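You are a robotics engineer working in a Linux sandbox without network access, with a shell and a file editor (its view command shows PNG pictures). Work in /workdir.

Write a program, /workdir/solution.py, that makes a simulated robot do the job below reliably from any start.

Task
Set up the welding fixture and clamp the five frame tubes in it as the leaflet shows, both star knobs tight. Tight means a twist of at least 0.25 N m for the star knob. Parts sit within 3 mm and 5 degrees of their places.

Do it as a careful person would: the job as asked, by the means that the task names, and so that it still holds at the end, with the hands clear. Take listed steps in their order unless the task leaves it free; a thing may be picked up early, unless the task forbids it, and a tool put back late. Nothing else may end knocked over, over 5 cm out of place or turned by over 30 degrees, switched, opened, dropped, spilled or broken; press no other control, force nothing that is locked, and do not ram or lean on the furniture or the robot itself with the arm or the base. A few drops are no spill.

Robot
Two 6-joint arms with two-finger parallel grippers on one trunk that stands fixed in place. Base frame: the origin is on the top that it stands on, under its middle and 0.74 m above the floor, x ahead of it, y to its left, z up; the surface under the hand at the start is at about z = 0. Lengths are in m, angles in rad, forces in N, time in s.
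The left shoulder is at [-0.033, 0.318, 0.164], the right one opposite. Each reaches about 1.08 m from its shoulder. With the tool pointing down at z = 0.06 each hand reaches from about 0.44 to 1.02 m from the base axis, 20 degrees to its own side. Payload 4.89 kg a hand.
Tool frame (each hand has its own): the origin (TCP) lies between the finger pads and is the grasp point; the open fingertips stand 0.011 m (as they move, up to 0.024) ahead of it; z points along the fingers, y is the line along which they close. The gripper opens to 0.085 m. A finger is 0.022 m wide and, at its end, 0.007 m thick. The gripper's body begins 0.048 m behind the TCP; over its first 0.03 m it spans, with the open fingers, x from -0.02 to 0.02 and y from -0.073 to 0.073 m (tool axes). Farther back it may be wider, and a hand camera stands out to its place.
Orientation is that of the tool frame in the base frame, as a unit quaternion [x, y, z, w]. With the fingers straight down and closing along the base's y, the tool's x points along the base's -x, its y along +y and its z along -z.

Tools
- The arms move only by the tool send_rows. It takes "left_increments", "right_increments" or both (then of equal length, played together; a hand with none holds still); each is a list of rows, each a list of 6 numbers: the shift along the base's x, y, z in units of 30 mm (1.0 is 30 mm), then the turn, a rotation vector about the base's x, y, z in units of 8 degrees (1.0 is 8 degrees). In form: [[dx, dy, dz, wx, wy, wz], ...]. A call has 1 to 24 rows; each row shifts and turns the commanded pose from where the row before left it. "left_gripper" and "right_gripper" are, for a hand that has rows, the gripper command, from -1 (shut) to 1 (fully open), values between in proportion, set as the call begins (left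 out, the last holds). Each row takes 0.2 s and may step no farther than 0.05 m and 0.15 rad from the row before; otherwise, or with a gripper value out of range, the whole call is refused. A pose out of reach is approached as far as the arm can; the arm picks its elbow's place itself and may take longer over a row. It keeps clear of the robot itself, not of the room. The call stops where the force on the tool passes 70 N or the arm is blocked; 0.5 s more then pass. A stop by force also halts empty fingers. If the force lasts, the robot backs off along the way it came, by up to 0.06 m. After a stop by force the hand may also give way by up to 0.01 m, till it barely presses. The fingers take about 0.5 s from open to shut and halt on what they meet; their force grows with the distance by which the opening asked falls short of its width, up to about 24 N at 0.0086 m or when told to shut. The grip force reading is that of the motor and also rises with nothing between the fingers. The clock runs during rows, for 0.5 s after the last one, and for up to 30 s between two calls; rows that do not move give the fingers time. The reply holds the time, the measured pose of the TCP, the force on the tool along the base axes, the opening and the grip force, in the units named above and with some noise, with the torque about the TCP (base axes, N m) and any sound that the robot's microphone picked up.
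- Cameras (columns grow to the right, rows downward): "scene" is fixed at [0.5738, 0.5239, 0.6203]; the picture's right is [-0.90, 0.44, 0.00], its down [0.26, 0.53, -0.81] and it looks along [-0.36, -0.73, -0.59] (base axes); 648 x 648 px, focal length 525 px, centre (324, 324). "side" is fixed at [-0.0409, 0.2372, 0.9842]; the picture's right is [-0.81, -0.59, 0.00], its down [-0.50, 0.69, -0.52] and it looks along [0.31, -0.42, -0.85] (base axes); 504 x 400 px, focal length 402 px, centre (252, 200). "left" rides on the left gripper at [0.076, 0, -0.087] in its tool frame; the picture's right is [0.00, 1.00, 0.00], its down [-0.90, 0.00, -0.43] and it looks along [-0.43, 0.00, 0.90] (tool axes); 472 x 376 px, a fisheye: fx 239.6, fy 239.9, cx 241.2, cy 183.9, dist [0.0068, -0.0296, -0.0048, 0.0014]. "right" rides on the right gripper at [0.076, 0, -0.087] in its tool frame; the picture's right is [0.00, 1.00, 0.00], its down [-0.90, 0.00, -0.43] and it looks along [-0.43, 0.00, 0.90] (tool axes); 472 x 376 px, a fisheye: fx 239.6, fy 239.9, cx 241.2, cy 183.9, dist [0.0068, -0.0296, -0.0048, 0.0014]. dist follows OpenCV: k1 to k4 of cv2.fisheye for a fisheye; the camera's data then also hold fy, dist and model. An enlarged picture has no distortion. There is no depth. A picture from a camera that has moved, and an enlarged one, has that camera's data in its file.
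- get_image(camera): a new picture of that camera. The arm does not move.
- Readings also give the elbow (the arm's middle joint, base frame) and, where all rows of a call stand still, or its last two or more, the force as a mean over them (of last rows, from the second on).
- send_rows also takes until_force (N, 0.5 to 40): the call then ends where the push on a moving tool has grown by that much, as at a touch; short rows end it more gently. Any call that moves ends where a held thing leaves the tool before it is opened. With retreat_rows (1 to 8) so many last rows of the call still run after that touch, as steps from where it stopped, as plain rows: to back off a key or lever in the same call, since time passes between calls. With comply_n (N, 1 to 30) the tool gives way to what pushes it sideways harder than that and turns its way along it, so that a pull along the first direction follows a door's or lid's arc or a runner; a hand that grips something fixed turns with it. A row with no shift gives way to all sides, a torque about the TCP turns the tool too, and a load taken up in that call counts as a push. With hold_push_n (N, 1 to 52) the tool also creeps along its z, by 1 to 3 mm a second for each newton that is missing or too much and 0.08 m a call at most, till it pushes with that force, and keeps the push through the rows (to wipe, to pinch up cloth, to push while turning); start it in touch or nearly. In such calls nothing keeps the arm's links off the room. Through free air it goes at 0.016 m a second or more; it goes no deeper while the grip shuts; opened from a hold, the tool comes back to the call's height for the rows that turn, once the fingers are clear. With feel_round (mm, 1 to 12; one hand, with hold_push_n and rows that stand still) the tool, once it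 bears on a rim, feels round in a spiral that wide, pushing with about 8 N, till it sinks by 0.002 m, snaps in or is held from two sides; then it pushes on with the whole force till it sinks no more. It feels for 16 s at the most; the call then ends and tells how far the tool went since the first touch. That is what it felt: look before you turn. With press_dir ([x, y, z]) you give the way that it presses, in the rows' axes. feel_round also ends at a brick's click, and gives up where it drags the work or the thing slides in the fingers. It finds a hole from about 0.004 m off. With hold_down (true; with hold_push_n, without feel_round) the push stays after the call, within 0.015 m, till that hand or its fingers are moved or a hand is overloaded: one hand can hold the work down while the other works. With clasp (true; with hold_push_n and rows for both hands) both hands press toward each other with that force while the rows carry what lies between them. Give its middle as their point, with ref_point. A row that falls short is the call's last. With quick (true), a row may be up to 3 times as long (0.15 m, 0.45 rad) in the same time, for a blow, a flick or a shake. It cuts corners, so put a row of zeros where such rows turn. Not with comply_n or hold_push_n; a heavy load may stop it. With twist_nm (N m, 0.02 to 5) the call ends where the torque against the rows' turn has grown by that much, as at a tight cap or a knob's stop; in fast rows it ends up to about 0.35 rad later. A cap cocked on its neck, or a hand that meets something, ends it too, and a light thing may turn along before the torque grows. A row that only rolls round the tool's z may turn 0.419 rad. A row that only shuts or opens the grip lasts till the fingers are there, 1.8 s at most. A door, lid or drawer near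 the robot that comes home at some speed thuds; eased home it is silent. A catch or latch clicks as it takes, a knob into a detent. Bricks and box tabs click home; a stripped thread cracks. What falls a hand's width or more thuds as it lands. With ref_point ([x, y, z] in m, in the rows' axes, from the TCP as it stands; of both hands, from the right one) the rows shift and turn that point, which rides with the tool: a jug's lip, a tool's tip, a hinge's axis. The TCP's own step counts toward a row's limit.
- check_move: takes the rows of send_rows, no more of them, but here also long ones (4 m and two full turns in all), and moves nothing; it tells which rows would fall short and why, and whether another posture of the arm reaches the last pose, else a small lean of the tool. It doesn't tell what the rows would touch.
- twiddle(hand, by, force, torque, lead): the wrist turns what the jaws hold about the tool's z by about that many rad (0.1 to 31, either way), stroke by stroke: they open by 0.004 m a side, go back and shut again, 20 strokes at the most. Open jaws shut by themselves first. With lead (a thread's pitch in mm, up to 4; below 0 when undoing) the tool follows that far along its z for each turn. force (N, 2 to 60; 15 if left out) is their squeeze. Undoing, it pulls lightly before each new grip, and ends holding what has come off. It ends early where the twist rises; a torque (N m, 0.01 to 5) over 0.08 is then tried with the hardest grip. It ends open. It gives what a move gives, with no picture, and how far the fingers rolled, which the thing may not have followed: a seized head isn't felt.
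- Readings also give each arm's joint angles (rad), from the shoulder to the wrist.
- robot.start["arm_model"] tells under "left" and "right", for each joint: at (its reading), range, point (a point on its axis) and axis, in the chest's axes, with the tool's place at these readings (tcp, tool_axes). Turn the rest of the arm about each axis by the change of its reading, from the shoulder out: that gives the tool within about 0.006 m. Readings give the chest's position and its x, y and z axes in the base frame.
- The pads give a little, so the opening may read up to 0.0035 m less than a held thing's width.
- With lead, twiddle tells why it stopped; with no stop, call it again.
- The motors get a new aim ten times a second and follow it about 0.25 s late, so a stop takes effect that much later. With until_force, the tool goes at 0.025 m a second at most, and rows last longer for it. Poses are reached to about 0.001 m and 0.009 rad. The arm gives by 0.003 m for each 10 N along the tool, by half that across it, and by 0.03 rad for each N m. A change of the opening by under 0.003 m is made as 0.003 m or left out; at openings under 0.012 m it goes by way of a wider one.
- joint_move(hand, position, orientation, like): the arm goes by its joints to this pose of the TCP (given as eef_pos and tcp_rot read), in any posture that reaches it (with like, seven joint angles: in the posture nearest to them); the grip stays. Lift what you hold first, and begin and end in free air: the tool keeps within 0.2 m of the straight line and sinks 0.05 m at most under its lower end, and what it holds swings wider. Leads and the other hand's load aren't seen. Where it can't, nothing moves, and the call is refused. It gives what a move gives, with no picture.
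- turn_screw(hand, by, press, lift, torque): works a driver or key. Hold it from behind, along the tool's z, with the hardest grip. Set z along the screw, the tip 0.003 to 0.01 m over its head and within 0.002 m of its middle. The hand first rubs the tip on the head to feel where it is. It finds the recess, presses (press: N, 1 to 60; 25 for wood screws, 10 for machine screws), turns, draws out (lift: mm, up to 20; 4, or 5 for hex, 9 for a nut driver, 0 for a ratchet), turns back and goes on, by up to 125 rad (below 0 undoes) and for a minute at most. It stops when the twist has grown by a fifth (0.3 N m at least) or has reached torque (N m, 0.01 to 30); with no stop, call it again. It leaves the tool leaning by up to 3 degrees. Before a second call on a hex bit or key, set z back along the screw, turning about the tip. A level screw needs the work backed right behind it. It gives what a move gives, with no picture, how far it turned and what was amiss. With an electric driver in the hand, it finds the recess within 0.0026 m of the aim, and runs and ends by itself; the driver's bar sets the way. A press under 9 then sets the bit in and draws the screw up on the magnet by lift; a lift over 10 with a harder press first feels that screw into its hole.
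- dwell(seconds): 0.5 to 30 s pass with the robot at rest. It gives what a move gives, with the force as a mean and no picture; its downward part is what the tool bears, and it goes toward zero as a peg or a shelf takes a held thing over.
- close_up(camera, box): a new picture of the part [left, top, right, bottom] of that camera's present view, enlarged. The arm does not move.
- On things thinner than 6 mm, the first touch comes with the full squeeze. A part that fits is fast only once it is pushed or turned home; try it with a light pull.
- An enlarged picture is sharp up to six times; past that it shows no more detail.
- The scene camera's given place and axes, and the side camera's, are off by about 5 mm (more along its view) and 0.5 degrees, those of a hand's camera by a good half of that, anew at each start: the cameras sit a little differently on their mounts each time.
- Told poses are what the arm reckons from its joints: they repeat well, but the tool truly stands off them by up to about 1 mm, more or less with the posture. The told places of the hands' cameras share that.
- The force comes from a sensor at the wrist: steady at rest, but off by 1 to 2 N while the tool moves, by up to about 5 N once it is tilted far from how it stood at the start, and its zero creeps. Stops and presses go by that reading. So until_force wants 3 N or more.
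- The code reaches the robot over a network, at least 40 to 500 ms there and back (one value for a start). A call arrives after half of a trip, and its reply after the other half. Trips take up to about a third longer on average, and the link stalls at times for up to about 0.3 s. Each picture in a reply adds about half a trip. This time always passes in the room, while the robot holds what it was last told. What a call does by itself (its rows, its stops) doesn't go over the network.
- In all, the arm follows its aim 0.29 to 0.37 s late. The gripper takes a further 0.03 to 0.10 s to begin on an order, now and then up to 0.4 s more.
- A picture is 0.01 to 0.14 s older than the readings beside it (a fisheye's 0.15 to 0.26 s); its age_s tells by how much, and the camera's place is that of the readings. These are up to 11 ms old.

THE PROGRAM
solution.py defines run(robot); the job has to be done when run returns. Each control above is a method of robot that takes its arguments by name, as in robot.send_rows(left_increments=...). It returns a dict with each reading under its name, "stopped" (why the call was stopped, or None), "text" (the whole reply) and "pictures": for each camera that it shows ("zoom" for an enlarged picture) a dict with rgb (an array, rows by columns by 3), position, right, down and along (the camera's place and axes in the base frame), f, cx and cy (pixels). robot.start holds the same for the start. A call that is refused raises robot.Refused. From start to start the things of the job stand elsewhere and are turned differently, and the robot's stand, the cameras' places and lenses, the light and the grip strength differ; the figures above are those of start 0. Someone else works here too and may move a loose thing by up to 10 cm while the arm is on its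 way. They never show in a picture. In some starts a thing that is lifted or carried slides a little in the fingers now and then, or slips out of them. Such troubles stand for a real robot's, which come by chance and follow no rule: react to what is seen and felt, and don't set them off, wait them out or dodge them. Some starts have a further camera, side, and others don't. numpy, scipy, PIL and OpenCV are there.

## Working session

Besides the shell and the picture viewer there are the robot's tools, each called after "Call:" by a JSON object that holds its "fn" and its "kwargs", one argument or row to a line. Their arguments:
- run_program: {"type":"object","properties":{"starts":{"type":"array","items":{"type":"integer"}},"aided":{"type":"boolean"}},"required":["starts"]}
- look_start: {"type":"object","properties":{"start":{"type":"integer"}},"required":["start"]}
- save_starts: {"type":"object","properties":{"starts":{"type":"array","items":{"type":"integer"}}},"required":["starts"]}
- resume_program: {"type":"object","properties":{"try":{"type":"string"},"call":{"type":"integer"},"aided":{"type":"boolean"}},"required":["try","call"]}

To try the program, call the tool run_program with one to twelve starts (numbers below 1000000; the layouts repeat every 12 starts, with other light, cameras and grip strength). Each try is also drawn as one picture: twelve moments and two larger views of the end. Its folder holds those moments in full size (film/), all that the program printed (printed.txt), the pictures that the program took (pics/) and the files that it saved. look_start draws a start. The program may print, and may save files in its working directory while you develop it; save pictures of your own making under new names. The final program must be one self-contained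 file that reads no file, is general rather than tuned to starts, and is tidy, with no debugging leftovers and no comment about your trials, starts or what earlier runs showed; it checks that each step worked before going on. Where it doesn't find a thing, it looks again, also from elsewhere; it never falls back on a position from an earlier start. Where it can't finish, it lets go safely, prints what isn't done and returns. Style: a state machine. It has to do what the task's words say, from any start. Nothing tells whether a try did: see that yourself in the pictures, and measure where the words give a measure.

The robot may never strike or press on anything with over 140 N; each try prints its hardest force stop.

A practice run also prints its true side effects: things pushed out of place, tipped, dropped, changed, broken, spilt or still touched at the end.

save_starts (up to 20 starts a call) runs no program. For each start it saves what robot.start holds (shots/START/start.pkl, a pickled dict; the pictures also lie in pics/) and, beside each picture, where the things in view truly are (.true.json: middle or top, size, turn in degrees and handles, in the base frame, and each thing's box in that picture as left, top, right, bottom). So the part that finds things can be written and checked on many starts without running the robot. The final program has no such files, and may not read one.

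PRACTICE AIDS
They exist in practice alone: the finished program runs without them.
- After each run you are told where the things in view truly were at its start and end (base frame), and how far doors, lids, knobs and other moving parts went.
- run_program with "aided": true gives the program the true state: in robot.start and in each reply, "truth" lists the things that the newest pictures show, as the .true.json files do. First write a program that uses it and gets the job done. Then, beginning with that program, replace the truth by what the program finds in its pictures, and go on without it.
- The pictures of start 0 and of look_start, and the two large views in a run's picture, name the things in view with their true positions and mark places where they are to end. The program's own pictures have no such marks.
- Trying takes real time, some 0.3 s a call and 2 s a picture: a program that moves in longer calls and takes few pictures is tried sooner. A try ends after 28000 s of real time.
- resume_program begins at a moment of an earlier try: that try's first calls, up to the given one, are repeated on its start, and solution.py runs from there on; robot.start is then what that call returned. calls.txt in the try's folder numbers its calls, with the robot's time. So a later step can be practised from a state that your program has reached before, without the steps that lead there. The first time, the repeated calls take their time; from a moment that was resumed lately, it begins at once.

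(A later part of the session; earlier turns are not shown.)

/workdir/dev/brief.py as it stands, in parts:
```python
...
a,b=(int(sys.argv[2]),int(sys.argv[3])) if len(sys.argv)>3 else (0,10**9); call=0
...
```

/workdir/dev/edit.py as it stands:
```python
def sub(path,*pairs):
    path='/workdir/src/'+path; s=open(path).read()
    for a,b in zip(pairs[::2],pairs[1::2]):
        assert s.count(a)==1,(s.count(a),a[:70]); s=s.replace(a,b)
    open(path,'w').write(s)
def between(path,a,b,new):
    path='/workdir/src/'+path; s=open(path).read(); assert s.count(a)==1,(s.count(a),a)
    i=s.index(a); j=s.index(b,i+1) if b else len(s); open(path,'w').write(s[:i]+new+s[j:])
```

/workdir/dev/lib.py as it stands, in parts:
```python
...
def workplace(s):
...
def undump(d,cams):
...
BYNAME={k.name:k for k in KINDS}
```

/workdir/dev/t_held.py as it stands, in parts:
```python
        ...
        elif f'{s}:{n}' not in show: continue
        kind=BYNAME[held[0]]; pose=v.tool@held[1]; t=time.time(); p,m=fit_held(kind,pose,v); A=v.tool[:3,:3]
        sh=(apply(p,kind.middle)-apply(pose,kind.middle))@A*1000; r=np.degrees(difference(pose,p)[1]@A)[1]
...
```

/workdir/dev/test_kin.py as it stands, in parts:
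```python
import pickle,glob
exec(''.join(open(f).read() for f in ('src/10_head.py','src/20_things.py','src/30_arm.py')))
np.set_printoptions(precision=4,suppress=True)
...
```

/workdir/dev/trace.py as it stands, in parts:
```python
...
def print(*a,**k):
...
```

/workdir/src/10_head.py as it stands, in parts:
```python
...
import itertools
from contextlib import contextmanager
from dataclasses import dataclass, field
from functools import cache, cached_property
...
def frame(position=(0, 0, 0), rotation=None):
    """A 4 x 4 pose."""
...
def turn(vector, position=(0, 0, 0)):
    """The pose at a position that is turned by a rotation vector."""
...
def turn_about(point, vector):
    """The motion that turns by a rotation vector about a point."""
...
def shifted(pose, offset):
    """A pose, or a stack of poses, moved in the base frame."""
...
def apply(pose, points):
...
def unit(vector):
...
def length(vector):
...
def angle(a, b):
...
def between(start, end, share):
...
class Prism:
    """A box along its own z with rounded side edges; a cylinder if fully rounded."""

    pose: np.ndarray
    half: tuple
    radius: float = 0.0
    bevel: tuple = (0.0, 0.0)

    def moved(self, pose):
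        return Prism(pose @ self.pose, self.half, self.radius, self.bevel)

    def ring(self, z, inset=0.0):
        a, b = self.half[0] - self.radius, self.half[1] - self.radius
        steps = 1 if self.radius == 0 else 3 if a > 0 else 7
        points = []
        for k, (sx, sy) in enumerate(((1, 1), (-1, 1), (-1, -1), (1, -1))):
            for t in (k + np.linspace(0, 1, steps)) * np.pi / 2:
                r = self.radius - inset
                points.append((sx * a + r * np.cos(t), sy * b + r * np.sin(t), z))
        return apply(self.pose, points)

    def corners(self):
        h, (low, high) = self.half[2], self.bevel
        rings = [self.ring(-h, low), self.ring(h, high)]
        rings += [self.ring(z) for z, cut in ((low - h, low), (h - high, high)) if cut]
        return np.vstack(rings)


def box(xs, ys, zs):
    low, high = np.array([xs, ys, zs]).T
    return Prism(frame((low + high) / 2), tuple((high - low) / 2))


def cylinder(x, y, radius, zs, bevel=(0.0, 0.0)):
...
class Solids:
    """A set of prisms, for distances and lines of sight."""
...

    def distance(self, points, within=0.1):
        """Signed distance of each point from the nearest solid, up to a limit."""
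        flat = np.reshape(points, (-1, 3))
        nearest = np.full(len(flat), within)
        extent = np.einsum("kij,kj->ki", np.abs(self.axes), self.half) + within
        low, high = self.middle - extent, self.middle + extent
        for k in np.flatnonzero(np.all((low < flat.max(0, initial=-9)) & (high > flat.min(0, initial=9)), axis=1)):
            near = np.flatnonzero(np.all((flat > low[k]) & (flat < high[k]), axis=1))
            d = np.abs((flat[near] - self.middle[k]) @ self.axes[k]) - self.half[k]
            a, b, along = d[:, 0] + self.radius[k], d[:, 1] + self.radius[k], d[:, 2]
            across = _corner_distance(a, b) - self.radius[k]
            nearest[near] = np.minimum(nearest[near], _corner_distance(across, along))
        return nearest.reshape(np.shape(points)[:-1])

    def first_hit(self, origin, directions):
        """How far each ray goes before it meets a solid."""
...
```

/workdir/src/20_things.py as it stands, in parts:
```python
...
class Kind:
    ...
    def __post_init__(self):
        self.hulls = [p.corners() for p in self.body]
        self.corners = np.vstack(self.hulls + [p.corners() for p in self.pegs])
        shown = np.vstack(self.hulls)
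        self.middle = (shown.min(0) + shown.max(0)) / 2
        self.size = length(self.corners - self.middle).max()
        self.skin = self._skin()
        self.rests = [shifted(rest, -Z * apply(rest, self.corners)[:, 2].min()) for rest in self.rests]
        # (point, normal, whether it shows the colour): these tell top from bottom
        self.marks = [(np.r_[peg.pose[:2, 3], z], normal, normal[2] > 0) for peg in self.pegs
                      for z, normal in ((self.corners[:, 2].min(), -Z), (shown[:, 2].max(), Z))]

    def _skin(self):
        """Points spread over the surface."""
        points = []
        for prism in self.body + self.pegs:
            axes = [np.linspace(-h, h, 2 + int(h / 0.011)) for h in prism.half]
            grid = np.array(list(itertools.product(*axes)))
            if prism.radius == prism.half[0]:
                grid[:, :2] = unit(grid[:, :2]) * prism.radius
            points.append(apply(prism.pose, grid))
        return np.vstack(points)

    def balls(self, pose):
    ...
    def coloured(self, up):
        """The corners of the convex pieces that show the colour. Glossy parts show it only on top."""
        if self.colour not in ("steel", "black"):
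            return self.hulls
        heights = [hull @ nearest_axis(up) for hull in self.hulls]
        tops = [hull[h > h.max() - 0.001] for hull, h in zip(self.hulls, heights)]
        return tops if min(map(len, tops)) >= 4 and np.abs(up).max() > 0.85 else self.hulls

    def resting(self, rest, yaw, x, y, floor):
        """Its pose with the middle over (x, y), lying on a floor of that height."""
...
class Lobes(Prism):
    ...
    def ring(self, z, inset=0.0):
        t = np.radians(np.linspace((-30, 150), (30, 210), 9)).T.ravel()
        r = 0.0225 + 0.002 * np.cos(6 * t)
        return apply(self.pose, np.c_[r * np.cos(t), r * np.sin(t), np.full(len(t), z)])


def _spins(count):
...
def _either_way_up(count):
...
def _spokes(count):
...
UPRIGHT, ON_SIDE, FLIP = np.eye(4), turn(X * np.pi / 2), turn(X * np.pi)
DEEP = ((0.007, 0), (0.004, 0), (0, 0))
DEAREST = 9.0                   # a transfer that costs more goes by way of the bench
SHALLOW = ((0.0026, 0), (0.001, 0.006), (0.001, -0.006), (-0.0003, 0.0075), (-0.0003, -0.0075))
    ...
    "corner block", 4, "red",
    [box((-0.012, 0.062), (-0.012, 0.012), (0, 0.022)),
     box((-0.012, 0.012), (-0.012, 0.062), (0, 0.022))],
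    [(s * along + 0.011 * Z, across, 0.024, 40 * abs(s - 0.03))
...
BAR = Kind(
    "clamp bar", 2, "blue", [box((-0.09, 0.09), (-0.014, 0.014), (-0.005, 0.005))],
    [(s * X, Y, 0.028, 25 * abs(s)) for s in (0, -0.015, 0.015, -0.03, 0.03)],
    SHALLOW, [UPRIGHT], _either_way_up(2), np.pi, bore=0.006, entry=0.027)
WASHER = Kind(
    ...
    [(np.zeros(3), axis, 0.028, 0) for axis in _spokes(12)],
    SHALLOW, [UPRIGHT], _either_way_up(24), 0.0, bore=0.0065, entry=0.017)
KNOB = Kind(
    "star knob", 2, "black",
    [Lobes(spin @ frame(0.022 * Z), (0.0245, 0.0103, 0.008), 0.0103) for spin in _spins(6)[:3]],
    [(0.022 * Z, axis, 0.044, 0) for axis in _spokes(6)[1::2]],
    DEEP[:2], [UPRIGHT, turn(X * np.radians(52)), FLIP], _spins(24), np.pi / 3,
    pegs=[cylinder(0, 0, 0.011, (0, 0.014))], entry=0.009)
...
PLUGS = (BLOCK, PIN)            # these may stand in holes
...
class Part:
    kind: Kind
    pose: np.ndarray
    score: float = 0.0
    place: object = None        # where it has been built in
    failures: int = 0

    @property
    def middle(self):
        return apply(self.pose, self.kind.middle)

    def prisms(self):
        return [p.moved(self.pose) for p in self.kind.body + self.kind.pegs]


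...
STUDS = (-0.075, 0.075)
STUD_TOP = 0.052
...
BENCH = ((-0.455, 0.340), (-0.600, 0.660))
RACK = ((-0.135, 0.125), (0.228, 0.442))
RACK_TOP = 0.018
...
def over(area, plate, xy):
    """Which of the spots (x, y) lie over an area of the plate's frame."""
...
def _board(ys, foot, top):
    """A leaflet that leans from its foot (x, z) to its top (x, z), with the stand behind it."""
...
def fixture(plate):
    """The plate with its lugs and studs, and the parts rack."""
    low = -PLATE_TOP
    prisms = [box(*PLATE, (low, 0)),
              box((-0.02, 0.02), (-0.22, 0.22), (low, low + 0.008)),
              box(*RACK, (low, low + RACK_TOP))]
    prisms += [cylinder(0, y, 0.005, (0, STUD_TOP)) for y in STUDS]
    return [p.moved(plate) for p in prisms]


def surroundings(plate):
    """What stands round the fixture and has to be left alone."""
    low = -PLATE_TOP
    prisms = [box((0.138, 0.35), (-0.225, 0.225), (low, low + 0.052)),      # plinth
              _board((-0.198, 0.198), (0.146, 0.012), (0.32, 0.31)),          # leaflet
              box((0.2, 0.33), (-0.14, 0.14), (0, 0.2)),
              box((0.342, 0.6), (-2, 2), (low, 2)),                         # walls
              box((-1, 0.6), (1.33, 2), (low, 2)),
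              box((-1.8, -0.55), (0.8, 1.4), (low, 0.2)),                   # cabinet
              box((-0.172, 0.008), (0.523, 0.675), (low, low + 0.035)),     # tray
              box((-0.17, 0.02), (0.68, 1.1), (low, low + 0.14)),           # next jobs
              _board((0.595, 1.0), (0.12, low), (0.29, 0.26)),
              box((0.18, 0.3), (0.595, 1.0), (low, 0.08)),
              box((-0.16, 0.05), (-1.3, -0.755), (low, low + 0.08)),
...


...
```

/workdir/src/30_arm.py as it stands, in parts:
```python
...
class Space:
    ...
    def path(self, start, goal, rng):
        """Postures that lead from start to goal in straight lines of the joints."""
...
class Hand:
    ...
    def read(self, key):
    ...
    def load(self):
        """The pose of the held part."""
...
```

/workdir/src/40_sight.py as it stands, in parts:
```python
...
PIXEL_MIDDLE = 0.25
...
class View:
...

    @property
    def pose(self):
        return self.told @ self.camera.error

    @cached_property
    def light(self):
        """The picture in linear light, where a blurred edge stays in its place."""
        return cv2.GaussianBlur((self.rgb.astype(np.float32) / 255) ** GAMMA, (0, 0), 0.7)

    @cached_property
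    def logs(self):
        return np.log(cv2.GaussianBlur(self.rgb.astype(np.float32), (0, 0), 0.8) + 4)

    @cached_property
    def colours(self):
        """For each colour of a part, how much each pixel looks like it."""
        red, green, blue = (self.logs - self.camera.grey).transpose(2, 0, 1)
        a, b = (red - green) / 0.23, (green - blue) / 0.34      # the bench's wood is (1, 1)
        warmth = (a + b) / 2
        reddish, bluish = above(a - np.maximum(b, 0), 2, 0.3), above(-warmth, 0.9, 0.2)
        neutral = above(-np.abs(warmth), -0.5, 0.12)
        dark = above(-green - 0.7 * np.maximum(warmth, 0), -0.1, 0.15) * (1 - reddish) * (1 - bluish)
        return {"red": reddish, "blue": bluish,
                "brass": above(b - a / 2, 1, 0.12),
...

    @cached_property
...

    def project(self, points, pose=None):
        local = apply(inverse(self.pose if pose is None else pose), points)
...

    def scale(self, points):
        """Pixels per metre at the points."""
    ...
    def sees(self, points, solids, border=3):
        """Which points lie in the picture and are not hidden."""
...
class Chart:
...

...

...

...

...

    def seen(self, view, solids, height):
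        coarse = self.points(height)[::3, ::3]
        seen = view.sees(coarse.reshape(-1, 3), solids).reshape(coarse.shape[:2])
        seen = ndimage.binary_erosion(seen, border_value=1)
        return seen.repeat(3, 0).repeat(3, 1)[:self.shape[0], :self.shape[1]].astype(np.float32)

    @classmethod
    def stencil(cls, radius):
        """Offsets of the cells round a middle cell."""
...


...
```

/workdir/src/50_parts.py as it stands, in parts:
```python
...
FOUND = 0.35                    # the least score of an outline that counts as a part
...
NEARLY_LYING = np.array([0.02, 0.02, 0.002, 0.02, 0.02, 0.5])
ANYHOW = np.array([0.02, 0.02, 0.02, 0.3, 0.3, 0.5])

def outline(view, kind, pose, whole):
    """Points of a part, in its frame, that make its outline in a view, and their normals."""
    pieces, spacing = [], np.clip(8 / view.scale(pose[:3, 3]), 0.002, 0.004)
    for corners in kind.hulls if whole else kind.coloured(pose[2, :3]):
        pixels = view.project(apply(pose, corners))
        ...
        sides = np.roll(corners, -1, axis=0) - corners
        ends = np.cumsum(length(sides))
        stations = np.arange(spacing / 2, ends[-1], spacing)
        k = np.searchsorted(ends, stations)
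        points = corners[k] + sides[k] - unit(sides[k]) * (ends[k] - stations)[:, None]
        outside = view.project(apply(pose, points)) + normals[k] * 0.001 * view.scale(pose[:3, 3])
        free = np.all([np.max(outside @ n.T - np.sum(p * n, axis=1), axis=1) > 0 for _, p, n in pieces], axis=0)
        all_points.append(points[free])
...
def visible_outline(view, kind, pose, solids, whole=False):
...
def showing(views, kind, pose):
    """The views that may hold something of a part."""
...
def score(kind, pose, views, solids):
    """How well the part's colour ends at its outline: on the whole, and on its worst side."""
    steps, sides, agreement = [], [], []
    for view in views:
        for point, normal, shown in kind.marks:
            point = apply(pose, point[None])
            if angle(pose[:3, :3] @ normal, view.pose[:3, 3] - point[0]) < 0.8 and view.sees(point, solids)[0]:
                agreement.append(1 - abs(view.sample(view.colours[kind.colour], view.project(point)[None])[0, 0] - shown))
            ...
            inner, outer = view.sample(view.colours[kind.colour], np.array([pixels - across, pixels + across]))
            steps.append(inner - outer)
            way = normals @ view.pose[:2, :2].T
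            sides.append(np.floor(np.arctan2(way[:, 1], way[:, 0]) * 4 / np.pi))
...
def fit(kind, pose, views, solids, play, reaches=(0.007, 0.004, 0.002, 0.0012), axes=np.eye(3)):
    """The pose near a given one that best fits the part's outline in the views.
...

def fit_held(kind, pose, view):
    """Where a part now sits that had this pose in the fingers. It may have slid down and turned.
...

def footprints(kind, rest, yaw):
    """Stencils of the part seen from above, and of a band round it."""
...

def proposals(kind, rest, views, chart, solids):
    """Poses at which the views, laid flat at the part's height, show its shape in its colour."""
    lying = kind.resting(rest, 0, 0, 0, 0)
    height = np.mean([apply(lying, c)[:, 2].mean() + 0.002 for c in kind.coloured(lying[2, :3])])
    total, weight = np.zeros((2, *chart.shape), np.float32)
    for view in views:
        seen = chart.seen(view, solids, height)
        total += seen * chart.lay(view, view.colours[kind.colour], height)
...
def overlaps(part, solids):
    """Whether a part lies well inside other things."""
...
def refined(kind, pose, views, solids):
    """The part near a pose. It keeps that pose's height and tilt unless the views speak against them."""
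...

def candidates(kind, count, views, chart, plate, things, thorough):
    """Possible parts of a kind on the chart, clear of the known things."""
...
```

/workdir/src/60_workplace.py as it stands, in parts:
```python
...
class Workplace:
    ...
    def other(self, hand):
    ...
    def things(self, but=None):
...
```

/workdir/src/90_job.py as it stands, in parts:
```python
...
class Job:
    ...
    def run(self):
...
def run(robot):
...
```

View /workdir/v/fits.png

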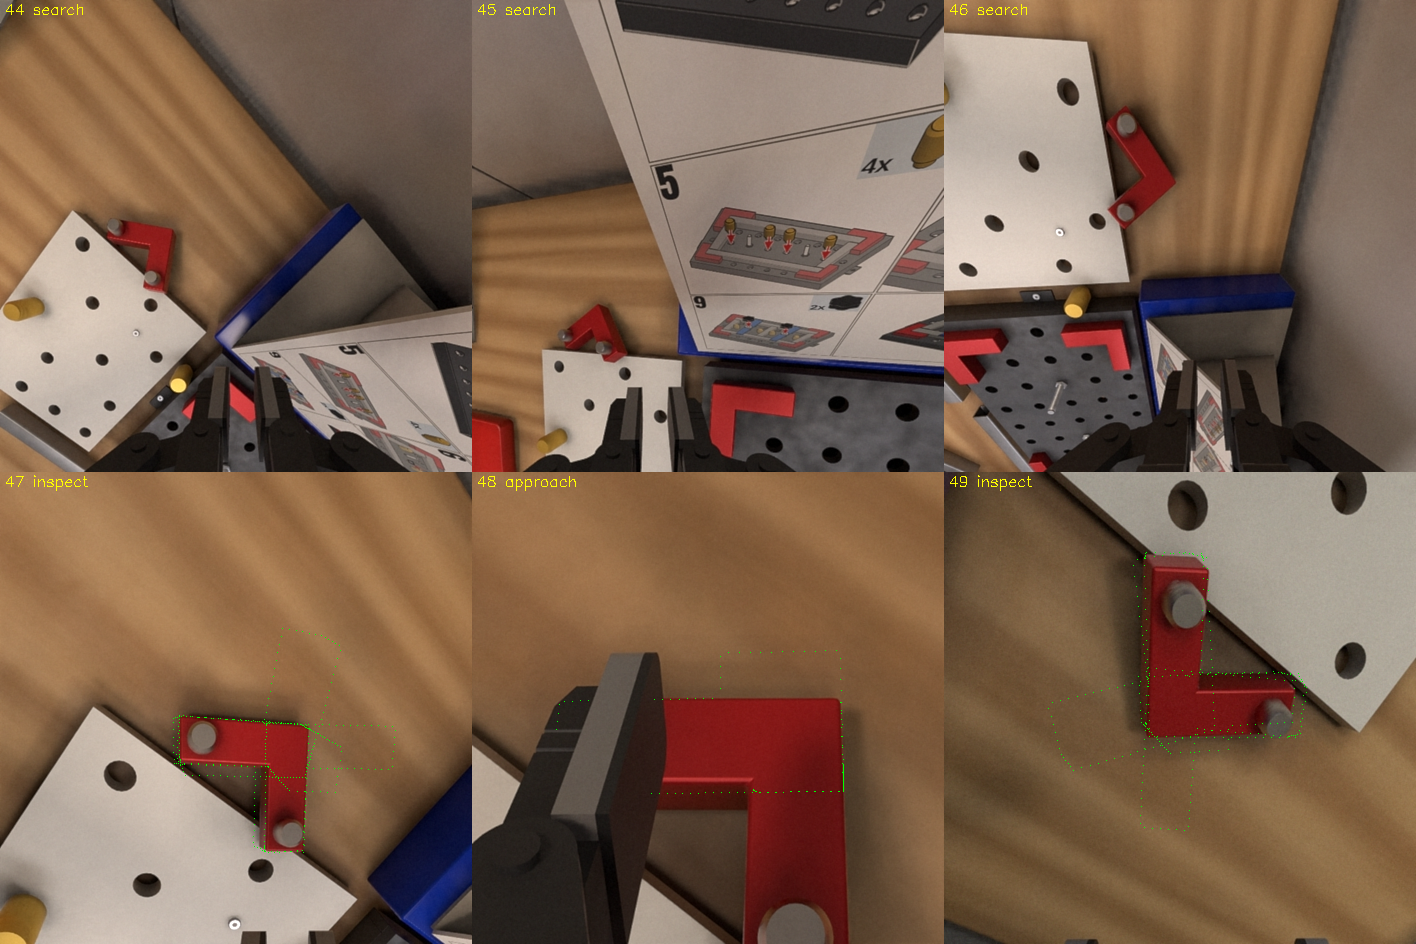

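```bash
cd /workdir
python - <<'E'
import re,glob,collections,numpy as np
D=collections.defaultdict(list)
for f in glob.glob('/workdir/runs/014_*/trace.txt'):
    prev=None
    for l in open(f):
        m=re.match(r'\s+(inspect|approach|verify) v(\d+) (.*?) score (\S+)',l)
        if m and m.group(2)!=prev: D[m.group(1),m.group(3)].append(float(m.group(4))); prev=m.group(2)
for k in sorted(D): print(k,np.sort(D[k]).round(2).tolist()[:14])
E
cat > /tmp/edge.py <<'E'
exec(open('/workdir/dev/lib.py').read())
cases=[]
for run in('013_start3','014_start13','014_start15','014_start17'):
    s=int(run.split('start')[1]); w=workplace(s); F=pickle.load(open(f'/workdir/runs/{run}/fits.pkl','rb')); seen=set()
    for n,k,p in F:
        if n in seen or n>45 and k=='corner block' or k not in('corner block','star knob','clamp bar'): continue
        seen.add(n); d=pickle.load(open(f'/workdir/runs/{run}/views/{n}.pkl','rb'))
        if d['state']!='approach': continue
        import copy; cams={h.name:copy.copy(h.camera) for h in w.hands}; v=undump(d,cams); v.camera.error=d['error']; v.camera.grey=d['grey']
        cases.append((k,v,d['target'][2]))
for name in('corner block','clamp bar'):
  K=BYNAME[name]; body=K.body
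  for r in(0,0.001,0.0015,0.002):
    K.hulls=[Prism(b.pose,b.half,r,(0.586*r,)*2).corners() for b in body]
    dz=[(apply(fit(K,p,[v],Solids([]),np.array([.02,.02,.02,0,0,.5]),(0.004,0.002,0.001)),K.middle)-apply(p,K.middle))[2]*1000 for k,v,p in cases if k==name]
    print(name,r,np.round(np.median(dz),2),np.round(dz,1))
E
python /tmp/edge.py
```

```text
('approach', 'clamp bar') [0.79, 0.83, 0.85, 0.92]
('approach', 'corner block') [-0.09, 0.01, 0.02, 0.03, 0.04, 0.07, 0.08, 0.17, 0.18, 0.29, 0.31, 0.33, 0.63, 0.71]
('approach', 'long tube') [0.65, 0.71, 0.76, 0.78, 0.79, 0.82, 0.82]
('approach', 'short tube') [0.62, 0.65, 0.69, 0.7, 0.75, 0.81, 0.86, 0.86, 0.87, 0.88, 0.89]
('approach', 'star knob') [0.76, 0.88, 0.88, 0.89, 0.91]
('approach', 'stop pin') [0.91, 0.91, 0.93, 0.94, 0.94, 0.94, 0.95, 0.95, 0.96, 0.97, 0.97, 0.97, 0.97, 0.98]
('approach', 'thick washer') [0.96, 0.97]
('inspect', 'clamp bar') [0.86, 0.87, 0.88, 0.9]
('inspect', 'corner block') [0.21, 0.27, 0.28, 0.29, 0.29, 0.29, 0.29, 0.3, 0.31, 0.31, 0.32, 0.39, 0.42, 0.48]
('inspect', 'long tube') [0.45, 0.74, 0.81, 0.84, 0.85, 0.86, 0.87, 0.89]
('inspect', 'short tube') [0.0, 0.6, 0.61, 0.8, 0.81, 0.86, 0.87, 0.88, 0.89, 0.91, 0.91, 0.92]
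('inspect', 'star knob') [0.71, 0.89, 0.92, 0.94, 0.95]
('inspect', 'stop pin') [0.79, 0.9, 0.91, 0.92, 0.92, 0.96, 0.96, 0.97, 0.97, 0.97, 0.97, 0.98, 0.98, 0.98]
('inspect', 'thick washer') [0.95, 0.96]
('verify', 'clamp bar') [0.97, 0.98, 0.98]
('verify', 'corner block') [0.94, 0.95, 0.95, 0.96, 0.96, 0.97, 0.97, 0.98, 0.98, 0.98, 0.99, 0.99]
('verify', 'long tube') [0.57, 0.58, 0.58, 0.64, 0.72, 0.73]
('verify', 'short tube') [0.26, 0.33, 0.37, 0.38, 0.39, 0.41, 0.47, 0.53]
('verify', 'stop pin') [0.94, 0.95, 0.99, 0.99, 0.99, 1.0, 1.0, 1.0, 1.0, 1.0, 1.0, 1.0]
('verify', 'thick washer') [0.58, 0.65]
corner block 0 -2.52 [-1.9 -2.8 -2.9 -1.2 -3.4 -2.5 -3.7 -4.  -1.6 -2.4 -2.2 -0.8 -2.8 -2.5 -3.9 -2.3]
corner block 0.001 -1.6 [-1.3 -1.6 -1.8 -0.2 -2.2 -1.4 -2.  -2.1 -1.  -1.1 -1.2  0.1 -1.6 -1.8 -2.3 -1.6]
corner block 0.0015 -1.13 [-1.  -1.1 -1.3  0.3 -1.7 -0.9 -1.1 -1.4 -0.7 -0.6 -0.7  0.6 -1.1 -1.3 -1.5 -1.3]
corner block 0.002 -0.48 [-0.7 -0.6 -0.8  0.8 -1.2 -0.4 -0.2 -0.4 -0.4 -0.1 -0.2  1.  -0.6 -0.8 -0.7 -0.9]
clamp bar 0 -1.17 [-0.9 -1.2 -1.3 -1.1]
clamp bar 0.001 -0.6 [-0.4 -0.6 -0.7 -0.6]
clamp bar 0.0015 -0.34 [-0.  -0.3 -0.4 -0.4]
clamp bar 0.002 -0.03 [ 0.3 -0.  -0.1 -0. ]
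```

```bash
cd /workdir; cat > /tmp/e3.py <<'E'
import sys; sys.path.insert(0,'/workdir/dev')
from edit import *
sub('10_head.py','''    bevel: tuple = (0.0, 0.0)

    def moved(self, pose):
        return Prism(pose @ self.pose, self.half, self.radius, self.bevel)
''','''    bevel: tuple = (0.0, 0.0)
    colour: str = ""

    def moved(self, pose):
        return replace(self, pose=pose @ self.pose)
''','from dataclasses import dataclass, field','from dataclasses import dataclass, field, replace',
'from contextlib import contextmanager','from contextlib import contextmanager, suppress',
'''def box(xs, ys, zs):
    low, high = np.array([xs, ys, zs]).T
    return Prism(frame((low + high) / 2), tuple((high - low) / 2))
''','''def box(xs, ys, zs, rounding=0.0):
    low, high = np.array([xs, ys, zs]).T
    return Prism(frame((low + high) / 2), tuple((high - low) / 2), rounding, (0.6 * rounding,) * 2)


def painted(colour, prisms):
    return [replace(prism, colour=colour) for prism in prisms]
''','''    def distance(self, points, within=0.1):''','''    @cache
    def of_colour(self, colour):
        return Solids(p for p in self.prisms if p.colour == colour)

    def distance(self, points, within=0.1):'''.replace('    @cache\n',''))
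sub('20_things.py','''        self.hulls = [p.corners() for p in self.body]
''','''        self.body = painted(self.colour, self.body)
        self.hulls = [p.corners() for p in self.body]
''','''        self.skin = self._skin()
''','''        self.skin, self.bulk = self._points(0.022), self._points(0.006)
''','''    def _skin(self):
        """Points spread over the surface."""
        points = []
        for prism in self.body + self.pegs:
            axes = [np.linspace(-h, h, 2 + int(h / 0.011)) for h in prism.half]
            grid = np.array(list(itertools.product(*axes)))
            if prism.radius == prism.half[0]:
                grid[:, :2] = unit(grid[:, :2]) * prism.radius
            points.append(apply(prism.pose, grid))
        return np.vstack(points)
''','''    def _points(self, spacing):
        """Points spread over the surface."""
        points = []
        for prism in self.body + self.pegs:
            axes = [np.linspace(-h, h, 2 + int(2 * h / spacing)) for h in prism.half]
            grid = np.array(list(itertools.product(*axes)))
            grid = grid[np.any(np.abs(grid) == prism.half, axis=1)]
            if prism.radius == prism.half[0]:
                grid[:, :2] = unit(grid[:, :2]) * np.abs(grid[:, :2]).max(1, keepdims=True)
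            points.append(apply(prism.pose, grid))
        return np.vstack(points)
''','h > h.max() - 0.001]','h > h.max() - 0.0022]','r = 0.0225 + 0.002 * np.cos(6 * t)','r = 0.0225 + 0.002 * np.cos(6 * t) - inset',
'''    [box((-0.012, 0.062), (-0.012, 0.012), (0, 0.022)),
     box((-0.012, 0.012), (-0.012, 0.062), (0, 0.022))],''','''    [box((-0.012, 0.062), (-0.012, 0.012), (0, 0.022), 0.002),
     box((-0.012, 0.012), (-0.012, 0.062), (0, 0.022), 0.002)],''',
'''[box((-0.09, 0.09), (-0.014, 0.014), (-0.005, 0.005))],
    [(s * X, Y, 0.028, 25 * abs(s)) for s in (0, -0.015, 0.015, -0.03, 0.03)],
    SHALLOW, [UPRIGHT], _either''','''[box((-0.09, 0.09), (-0.014, 0.014), (-0.005, 0.005), 0.0015)],
    [(s * X, Y, 0.028, 25 * abs(s) + 2000 * s ** 2 * (abs(s) > 0.03)) for s in np.arange(-4, 5) * 0.015]
    + [(0.02 * side * X, Z, 0.01, DEAREST) for side in (1, -1)],
    SHALLOW, [UPRIGHT, turn(X * np.radians(66)), ON_SIDE], _either''',
'''    SHALLOW, [UPRIGHT], _either_way_up(24)''','''    SHALLOW, [UPRIGHT, ON_SIDE], _either_way_up(24)''',
'''(0.0245, 0.0103, 0.008), 0.0103) for spin in _spins(6)[:3]],
    [(0.022 * Z, axis, 0.044, 0) for axis in _spokes(6)[1::2]],
    DEEP[:2], [UPRIGHT, turn(X * np.radians(52)), FLIP]''','''(0.0245, 0.0103, 0.008), 0.0103, (0.002, 0.002)) for spin in _spins(6)[:3]],
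    [(0.022 * Z, axis, 0.044, 0) for axis in _spokes(6)[1::2]] + [(0.022 * Z, axis, 0.049, 2) for axis in _spokes(3)],
    DEEP, [UPRIGHT, turn(X * np.radians(56)), ON_SIDE, FLIP]''',
'''    score: float = 0.0
    place: object = None        # where it has been built in
    failures: int = 0
''','''    score: float = 0.0
    place: object = None        # where it has been built in
''',
'''              box((-0.02, 0.02), (-0.22, 0.22), (low, low + 0.008)),
              box(*RACK, (low, low + RACK_TOP))]
    prisms += [cylinder(0, y, 0.005, (0, STUD_TOP)) for y in STUDS]
''','''              box((-0.02, 0.02), (-0.22, 0.22), (low, low + 0.008))]
    prisms += painted("steel", [box(*RACK, (low, low + RACK_TOP))] + [
        cylinder(0, y, radius, (0, top)) for y in STUDS for radius, top in ((0.005, STUD_TOP), (0.009, 0.005))])
''','''    prisms = [box((0.138, 0.35), (-0.225, 0.225), (low, low + 0.052)),      # plinth
              _board(''','''    plinth = box((0.138, 0.35), (-0.225, 0.225), (low, low + 0.052))
    prisms = [replace(plinth, colour="blue"),
              _board(''')
between('40_sight.py','    @cached_property\n    def slopes','    def project(','''    @cached_property
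    def ridges(self):
        """For eight directions, how clearly (0 to 1) an edge runs across it at or next to each pixel."""
        right, down = np.gradient(np.log(cv2.GaussianBlur(self.rgb.astype(np.float32), (0, 0), 1.2) + 12), axis=(1, 0))
        changes = (length(right * float(np.cos(t)) + down * float(np.sin(t))) for t in np.arange(8) * np.pi / 8)
        return np.array([cv2.dilate(c / (c + 0.04), np.ones((3, 3))) for c in changes], np.float16)

    def sharpness(self, points, normals):
        """How clearly an edge runs across each normal at the points."""
        pixels = np.clip(np.rint(self.project(points) - PIXEL_MIDDLE), 0, self.size - 1).astype(int)
        ways = np.rint(np.arctan2(normals[:, 1], normals[:, 0]) * 8 / np.pi).astype(int) % 8
        return self.ridges[ways, pixels[..., 1], pixels[..., 0]].astype(float)

    def shows(self, solids, pixels):
        """At which pixels the line of sight meets one of the solids."""
        rays = unit(np.c_[(pixels - self.centre) / self.focal, np.ones(len(pixels))]) @ self.pose[:3, :3].T
        return np.isfinite(solids.first_hit(self.pose[:3, 3], rays))

''')
sub('40_sight.py','''    @cached_property
    def logs(self):''','''    @property
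    def logs(self):''','''        return {"red": reddish, "blue": bluish,''','''        return {"red": reddish, "blue": bluish,''',
'''    def seen(self, view, solids, height):
        coarse = self.points(height)[::3, ::3]
        seen = view.sees(coarse.reshape(-1, 3), solids).reshape(coarse.shape[:2])
        seen = ndimage.binary_erosion(seen, border_value=1)
''','''    def seen(self, view, solids, height, colour=None):
        """Which cells the view shows at a height, with nothing of that colour known behind them."""
        coarse = self.points(height)[::3, ::3]
        points = coarse.reshape(-1, 3)
        seen = view.sees(points, solids)
        seen[seen] = ~view.shows(solids.of_colour(colour), view.project(points[seen]))
        seen = ndimage.binary_erosion(seen.reshape(coarse.shape[:2]), border_value=1)
''','''    @classmethod
    def stencil(''','''    def relief(self, solids):
        """How high the solids reach over each cell."""
        points = self.points(0).reshape(-1, 3)
        eye = points.mean(0) + 200 * Z
        rays = unit(points - eye)
        return np.maximum(eye[2] + solids.first_hit(eye, rays) * rays[:, 2], 0).reshape(self.shape)

    def cells(self, points):
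        cells = np.rint((points[..., :2] - self.xy[0, 0]) / self.PITCH).astype(int)
        return tuple(np.moveaxis(np.clip(cells, 0, np.subtract(self.shape, 1)), -1, 0))

    @classmethod
    def stencil(''')
sub('50_parts.py','''ANYHOW = np''','''TUMBLED = np.array([0.02, 0.02, 0.005, 0.1, 0.1, 0.5])
ANYHOW = np''','''    pieces, spacing = [], np.clip(8 / view.scale(pose[:3, 3]), 0.002, 0.004)
''','''    pieces, scale = [], view.scale(apply(pose, kind.middle))
    spacing = np.clip(8 / scale, 0.002, 0.004)
''','''        ends = np.cumsum(length(sides))
        stations = np.arange(spacing / 2, ends[-1], spacing)
        k = np.searchsorted(ends, stations)
        points = corners[k] + sides[k] - unit(sides[k]) * (ends[k] - stations)[:, None]
        outside = view.project(apply(pose, points)) + normals[k] * 0.001 * view.scale(pose[:3, 3])
''','''        spans = np.minimum(length(sides), length(np.roll(pixels, -1, axis=0) - pixels) / scale)
        ends = np.cumsum(spans)
        stations = np.arange(spacing / 2, ends[-1], spacing)
        k = np.searchsorted(ends, stations)
        points = corners[k] + sides[k] * (1 - (ends[k] - stations) / spans[k])[:, None]
        outside = view.project(apply(pose, points)) + normals[k] * 0.001 * scale
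''','''    """How well the part's colour ends at its outline: on the whole, and on its worst side."""
    steps, sides, agreement = [], [], []
''','''    """How well the part's colour ends at its outline: on the whole, and on its worst side.

    Before things of the same colour, an edge in the picture has to do instead.
    """
    steps, sides, agreement, alike = [], [], [], solids.of_colour(kind.colour)
''','''            steps.append(inner - outer)
''','''            step, doubtful = inner - outer, view.shows(alike, pixels - across) | view.shows(alike, pixels + across)
            if doubtful.any():
                step = np.where(doubtful, inner * np.clip(2 * view.sharpness(points, normals) - 0.7, 0, 1), step)
            steps.append(step)
''','''def proposals(kind, rest, views, chart, solids):''','''def proposals(kind, rest, views, chart, solids, lift=0.0):''',
'''    height = np.mean([apply''','''    height = lift + np.mean([apply''','seen = chart.seen(view, solids, height)','seen = chart.seen(view, solids, height, kind.colour)')
between('50_parts.py','def fit_held(','def footprints(','''def slide(kind, pose, view, downs):
    """Where a part now sits that had this pose in the fingers; None if it has not moved.

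    It can only have slid down, in one of these directions of the tool's frame, and turned
    between the pads. Its silhouette is tried on the picture's edges for all such moves,
    and a move has to earn its place by a clearly better match.
    """
    axes, pinch = view.tool[:3, :3], apply(view.tool, 0.012 * Z)
    ways = unit(np.linspace(*downs, 1 + int(angle(*downs) / 0.3))[::-1] * (1, 0, 1)) @ axes.T
    falls, drifts, ways = (np.array(column) for column in zip(*itertools.product(
        np.arange(26) / 1000, np.linspace(-1, 1, 7), ways)))
    levers = np.cross(apply(pose, kind.middle) - pinch, ways) @ axes[:, 1]
    best = -np.inf, None
    for pitch in np.radians(np.arange(-60, 61, 2)):
        turned = turn_about(pinch, pitch * axes[:, 1]) @ pose
        points, normals = visible_outline(view, kind, turned, Solids([]), whole=True)
        shifts = falls[:, None] * ways + drifts[:, None] * np.cross(axes[:, 1], ways) * (0.001 + 0.012 * abs(pitch))
        moved = (falls > 0.0015) | (pitch != 0)
        doubt = 0.07 * moved + 3 * falls + 0.02 * np.abs(drifts)
        doubt += abs(pitch) * np.where(levers * np.sign(pitch) > 0.006, 0.15, 0.6)
        if len(points) > 12:
            merit = view.sharpness(apply(turned, points) + shifts[:, None], normals).mean(1) - doubt
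            k = np.argmax(merit)
            if merit[k] > best[0]:
                best = merit[k], shifted(turned, shifts[k]) if moved[k] else None
    return best[1]


''')
between('50_parts.py','def candidates(',None,'''def lying(kind, count, views, chart, plate, things):
    """Possible parts of a kind that lie on the bench or the rack as they usually do."""
    solids, found = Solids(things), []

    def possible(pose):
        above_bench = apply(pose, kind.corners)[:, 2].min() > -0.006
        return above_bench and over(BENCH, plate, pose[:3, 3]) and not overlaps(Part(kind, pose), solids)

    for rest in kind.rests[:kind.usual] + [UPRIGHT] * (kind in PLUGS):
        poses = proposals(kind, rest, views, chart, solids)
        poses = itertools.islice(filter(possible, poses), 2 * count + 2)
        found += [refined(kind, pose, showing(views, kind, pose), solids) for pose in poses]
    return found


def settled(kind, pose, chart, relief):
    """The pose in which a part, let down at this one, comes to rest on a relief."""
    weight = apply(pose, kind.bulk.mean(0))
    points, tilt = apply(pose, kind.bulk) - weight, np.zeros(3)
    steps = np.array(list(itertools.product((0, -1, 1, -3, 3), (0, -1, 1, -3, 3), [0])))
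    for size in [0.03] * 10 + [0.01] * 3:
        tilts = tilt + size * steps
        tilted = points @ Rotation.from_rotvec(tilts).as_matrix().transpose(0, 2, 1)
        heights = np.max(relief[chart.cells(weight + tilted)] - tilted[..., 2], axis=1)
        best = np.argmin(heights + 0.002 * length(tilts))
        tilt = tilts[best]
    return shifted(turn_about(weight, tilt) @ pose, Z * (heights[best] - weight[2]))


def tumbled(kind, count, views, chart, plate, things):
    """Possible parts of a kind that lie any way up, also across or on top of other things."""
    solids, starts, found = Solids(things), [], []
    relief = chart.relief(solids)
    reliefs = relief, ndimage.grey_erosion(relief, 5)
    for rest, lift in itertools.product(kind.rests, (0, 0.016, 0.032)):
        for pose, heights in itertools.product(proposals(kind, rest, views, chart, solids, lift)[:count + 2], reliefs):
            start = settled(kind, pose, chart, heights)
            new = all(np.abs(apply(start, kind.skin) - apply(other, kind.skin)).max() > 0.005 for other in starts)
            if new and over(BENCH, plate, start[:3, 3]) and start[2, 3] < 0.15:
                starts.append(start)
    for start in starts:
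        near = showing(views, kind, start)
        pose = fit(kind, start, near, solids, TUMBLED)
        points = apply(pose, kind.bulk)
        gap = min(solids.distance(points).min(), points[:, 2].min())
        found.append(Part(kind, pose, score(kind, pose, near, solids) - 0.05 - 40 * max(abs(gap) - 0.003, 0)))
    return found


def best_of(found, count, things):
    """Up to so many of the best candidates, each with room of its own."""
    parts = []
    for part in sorted(found, key=lambda part: -part.score):
        taken = Solids(things + [p for other in parts for p in other.prisms()])
        if part.score > FOUND and len(parts) < count and not overlaps(part, taken):
            parts.append(part)
    return parts


def find_parts(kind, count, views, chart, plate, things, sure):
    """Up to so many loose parts of a kind. The search goes on until all have a score that is sure."""
    found = []
    for search in (lying, tumbled):
        found += search(kind, count, views, chart, plate, things)
        parts = best_of(found, count, things)
        if len(parts) == count and parts[-1].score > sure:
            break
    return parts


''')
sub('50_parts.py','''    lying = kind.resting(rest, 0, 0, 0, 0)
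    height = lift + np.mean([apply(lying, c)[:, 2].mean() + 0.002 for c in kind.coloured(lying[2, :3])])''','''    height = lift + np.mean([apply(rest, c)[:, 2].mean() + 0.002 for c in kind.coloured(rest[2, :3])])''')
E
python /tmp/e3.py; sed -i 's/p,m=fit_held(kind,pose,v)/p=slide(kind,pose,v,(-held[1][:3,:3]@d["target"][2][2,:3] if False else -v.tool[2,:3],-v.tool[2,:3])); m=1; p=pose if p is None else p/' dev/t_held.py; python dev/t_held.py 013_start3 014_start13 014_start15 014_start17; sed -n 1,30p dev/t_find.py
```

```text
15:36 ner block m 1.00 x -1.6 z -0.2 p -2 | [ 0.3 -0.3 -1. ] t1 0.2s
15:141 star knob m 1.00 x -2.6 z -0.1 p -6 |  t 0.1s
15:163 star knob m 1.00 x -1.3 z 3.0 p 2 |  t 0.1s
17:103 stop pin m 1.00 x -0.7 z 6.0 p 0 | [ 0. -0. 4.6] t0 0.1s
17:116 hort tube m 1.00 x -18.3 z 19.7 p -28 | [ 4.7 0.3 20.7] t33 0.1s
exec(open('/workdir/dev/lib.py').read())
def centre(p):
    c=p.kind.corners; return apply(p.pose,(c.min(0)+c.max(0))/2)
if __name__=='__main__':
  for path in sys.argv[1:]:
    w,cal,sur,sea=load_survey(path); s=int(path.split('start')[1]); T=truth(s)
    for h in w.hands: h.plate,_=calibrate(h.camera,cal[h.name],w.plate,Solids(w.furniture()))
    w.plate=turn(Z*difference(np.eye(4),w.plate)[1][2],(*w.plate[:2,3],PLATE_TOP))
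    t=time.time(); c=apply(w.plate,[(x,y,0) for x in BENCH[0] for y in BENCH[1]])
    chart=Chart(c.min(0)[:2],c.max(0)[:2],w.plate)
    for k in KINDS: w.parts+=find_parts(k,k.count,sur+cal['right'],chart,w.plate,w.things())
    parts=w.parts
    print(path,len(parts),'t',round(time.time()-t,1))
    for k in KINDS:
        out=[]
        for p in parts:
            if p.kind is k:
                d=min([centre(p)-t['centre'] for t in T if t['name']==k.name]+[np.ones(3)],key=length)
                out.append(f"{p.score:.2f} {np.round(d*1000,1) if length(d)<0.03 else np.round(p.middle,3)}"+(f" t{np.degrees(angle(p.pose[:3,2],Z)):.1f}" if k is BLOCK else ''))
        print('  ',k.name,' | '.join(out))
    pickle.dump([(p.kind.name,p.pose) for p in parts],open(f'dev/parts{s}.pkl','wb'))
```

```bash
cd /workdir; cat > /tmp/cur.py <<'E'
exec(open('/workdir/dev/lib.py').read())
def load(run,n):
    s=int(run.split('start')[1]); w=workplace(s); cams={h.name:h.camera for h in w.hands}
    d=pickle.load(open(f'/workdir/runs/{run}/views/{n}.pkl','rb')); v=undump(d,cams); v.camera.error=d['error']; v.camera.grey=d['grey']; return d,v
for run,ns in(('013_start3',(48,52,59)),('014_start13',(47,51,55)),('014_start15',(49,53,71,75,141,145,150,158,163)),('014_start17',(83,87))):
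    for n in ns:
        d,v=load(run,n); k=BYNAME[d['held'][0]]; pose=v.tool@d['held'][1]
        pts,nor=visible_outline(v,k,pose,Solids([]),True)
        print(run[-2:],n,k.name[:5],len(pts),' '.join(f"{100*v.sharpness(apply(pose,pts)-Z*f/1000,nor).mean():3.0f}" for f in range(-6,24,2)))
E
python /tmp/cur.py; python dev/t_held.py 014_start15 15:141 15:163 15:53 >/dev/null
```

```text
t3 48 long  110  71  75  79  81  81  81  80  77  73  67  63  59  56  53  50
t3 52 long  110  76  80  81  82  81  79  75  69  65  61  59  58  58  56  54
t3 59 long  110  74  79  81  82  80  78  74  70  65  62  59  58  57  56  54
13 47 long  110  77  82  86  87  87  86  83  79  75  72  67  63  60  58  57
13 51 long  116  60  64  67  69  71  70  71  70  69  68  66  65  62  61  59
13 55 short 107  69  73  77  82  76  74  70  67  59  54  51  50  49  49  48
15 49 long  110  75  79  82  84  85  85  84  81  77  71  66  62  60  58  57
15 53 long  109  60  63  68  72  74  76  76  79  80  81  80  79  79  78  77
15 71 long  109  70  73  73  75  76  78  78  77  76  76  75  74  72  69  66
15 75 short 106  73  77  76  78  74  72  69  67  64  62  60  58  56  54  51
15 141 star  79  56  68  50  51  51  46  44  40  39  41  40  39  37  34  34
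15 145 star  78  45  52  57  74  56  47  47  46  45  46  43  39  37  37  38
15 150 star  78  52  49  65  74  50  47  45  46  46  44  42  39  39  38  39
15 158 star  78  46  53  54  73  60  49  46  45  45  45  42  41  38  37  38
15 163 star  79  43  43  44  54  66  52  44  46  47  46  43  41  39  37  39
17 83 long  111  72  74  76  78  77  76  74  70  67  66  64  62  61  60  59
17 87 long  123  74  80  83  84  83  82  80  77  73  70  69  68  68  68  67
```

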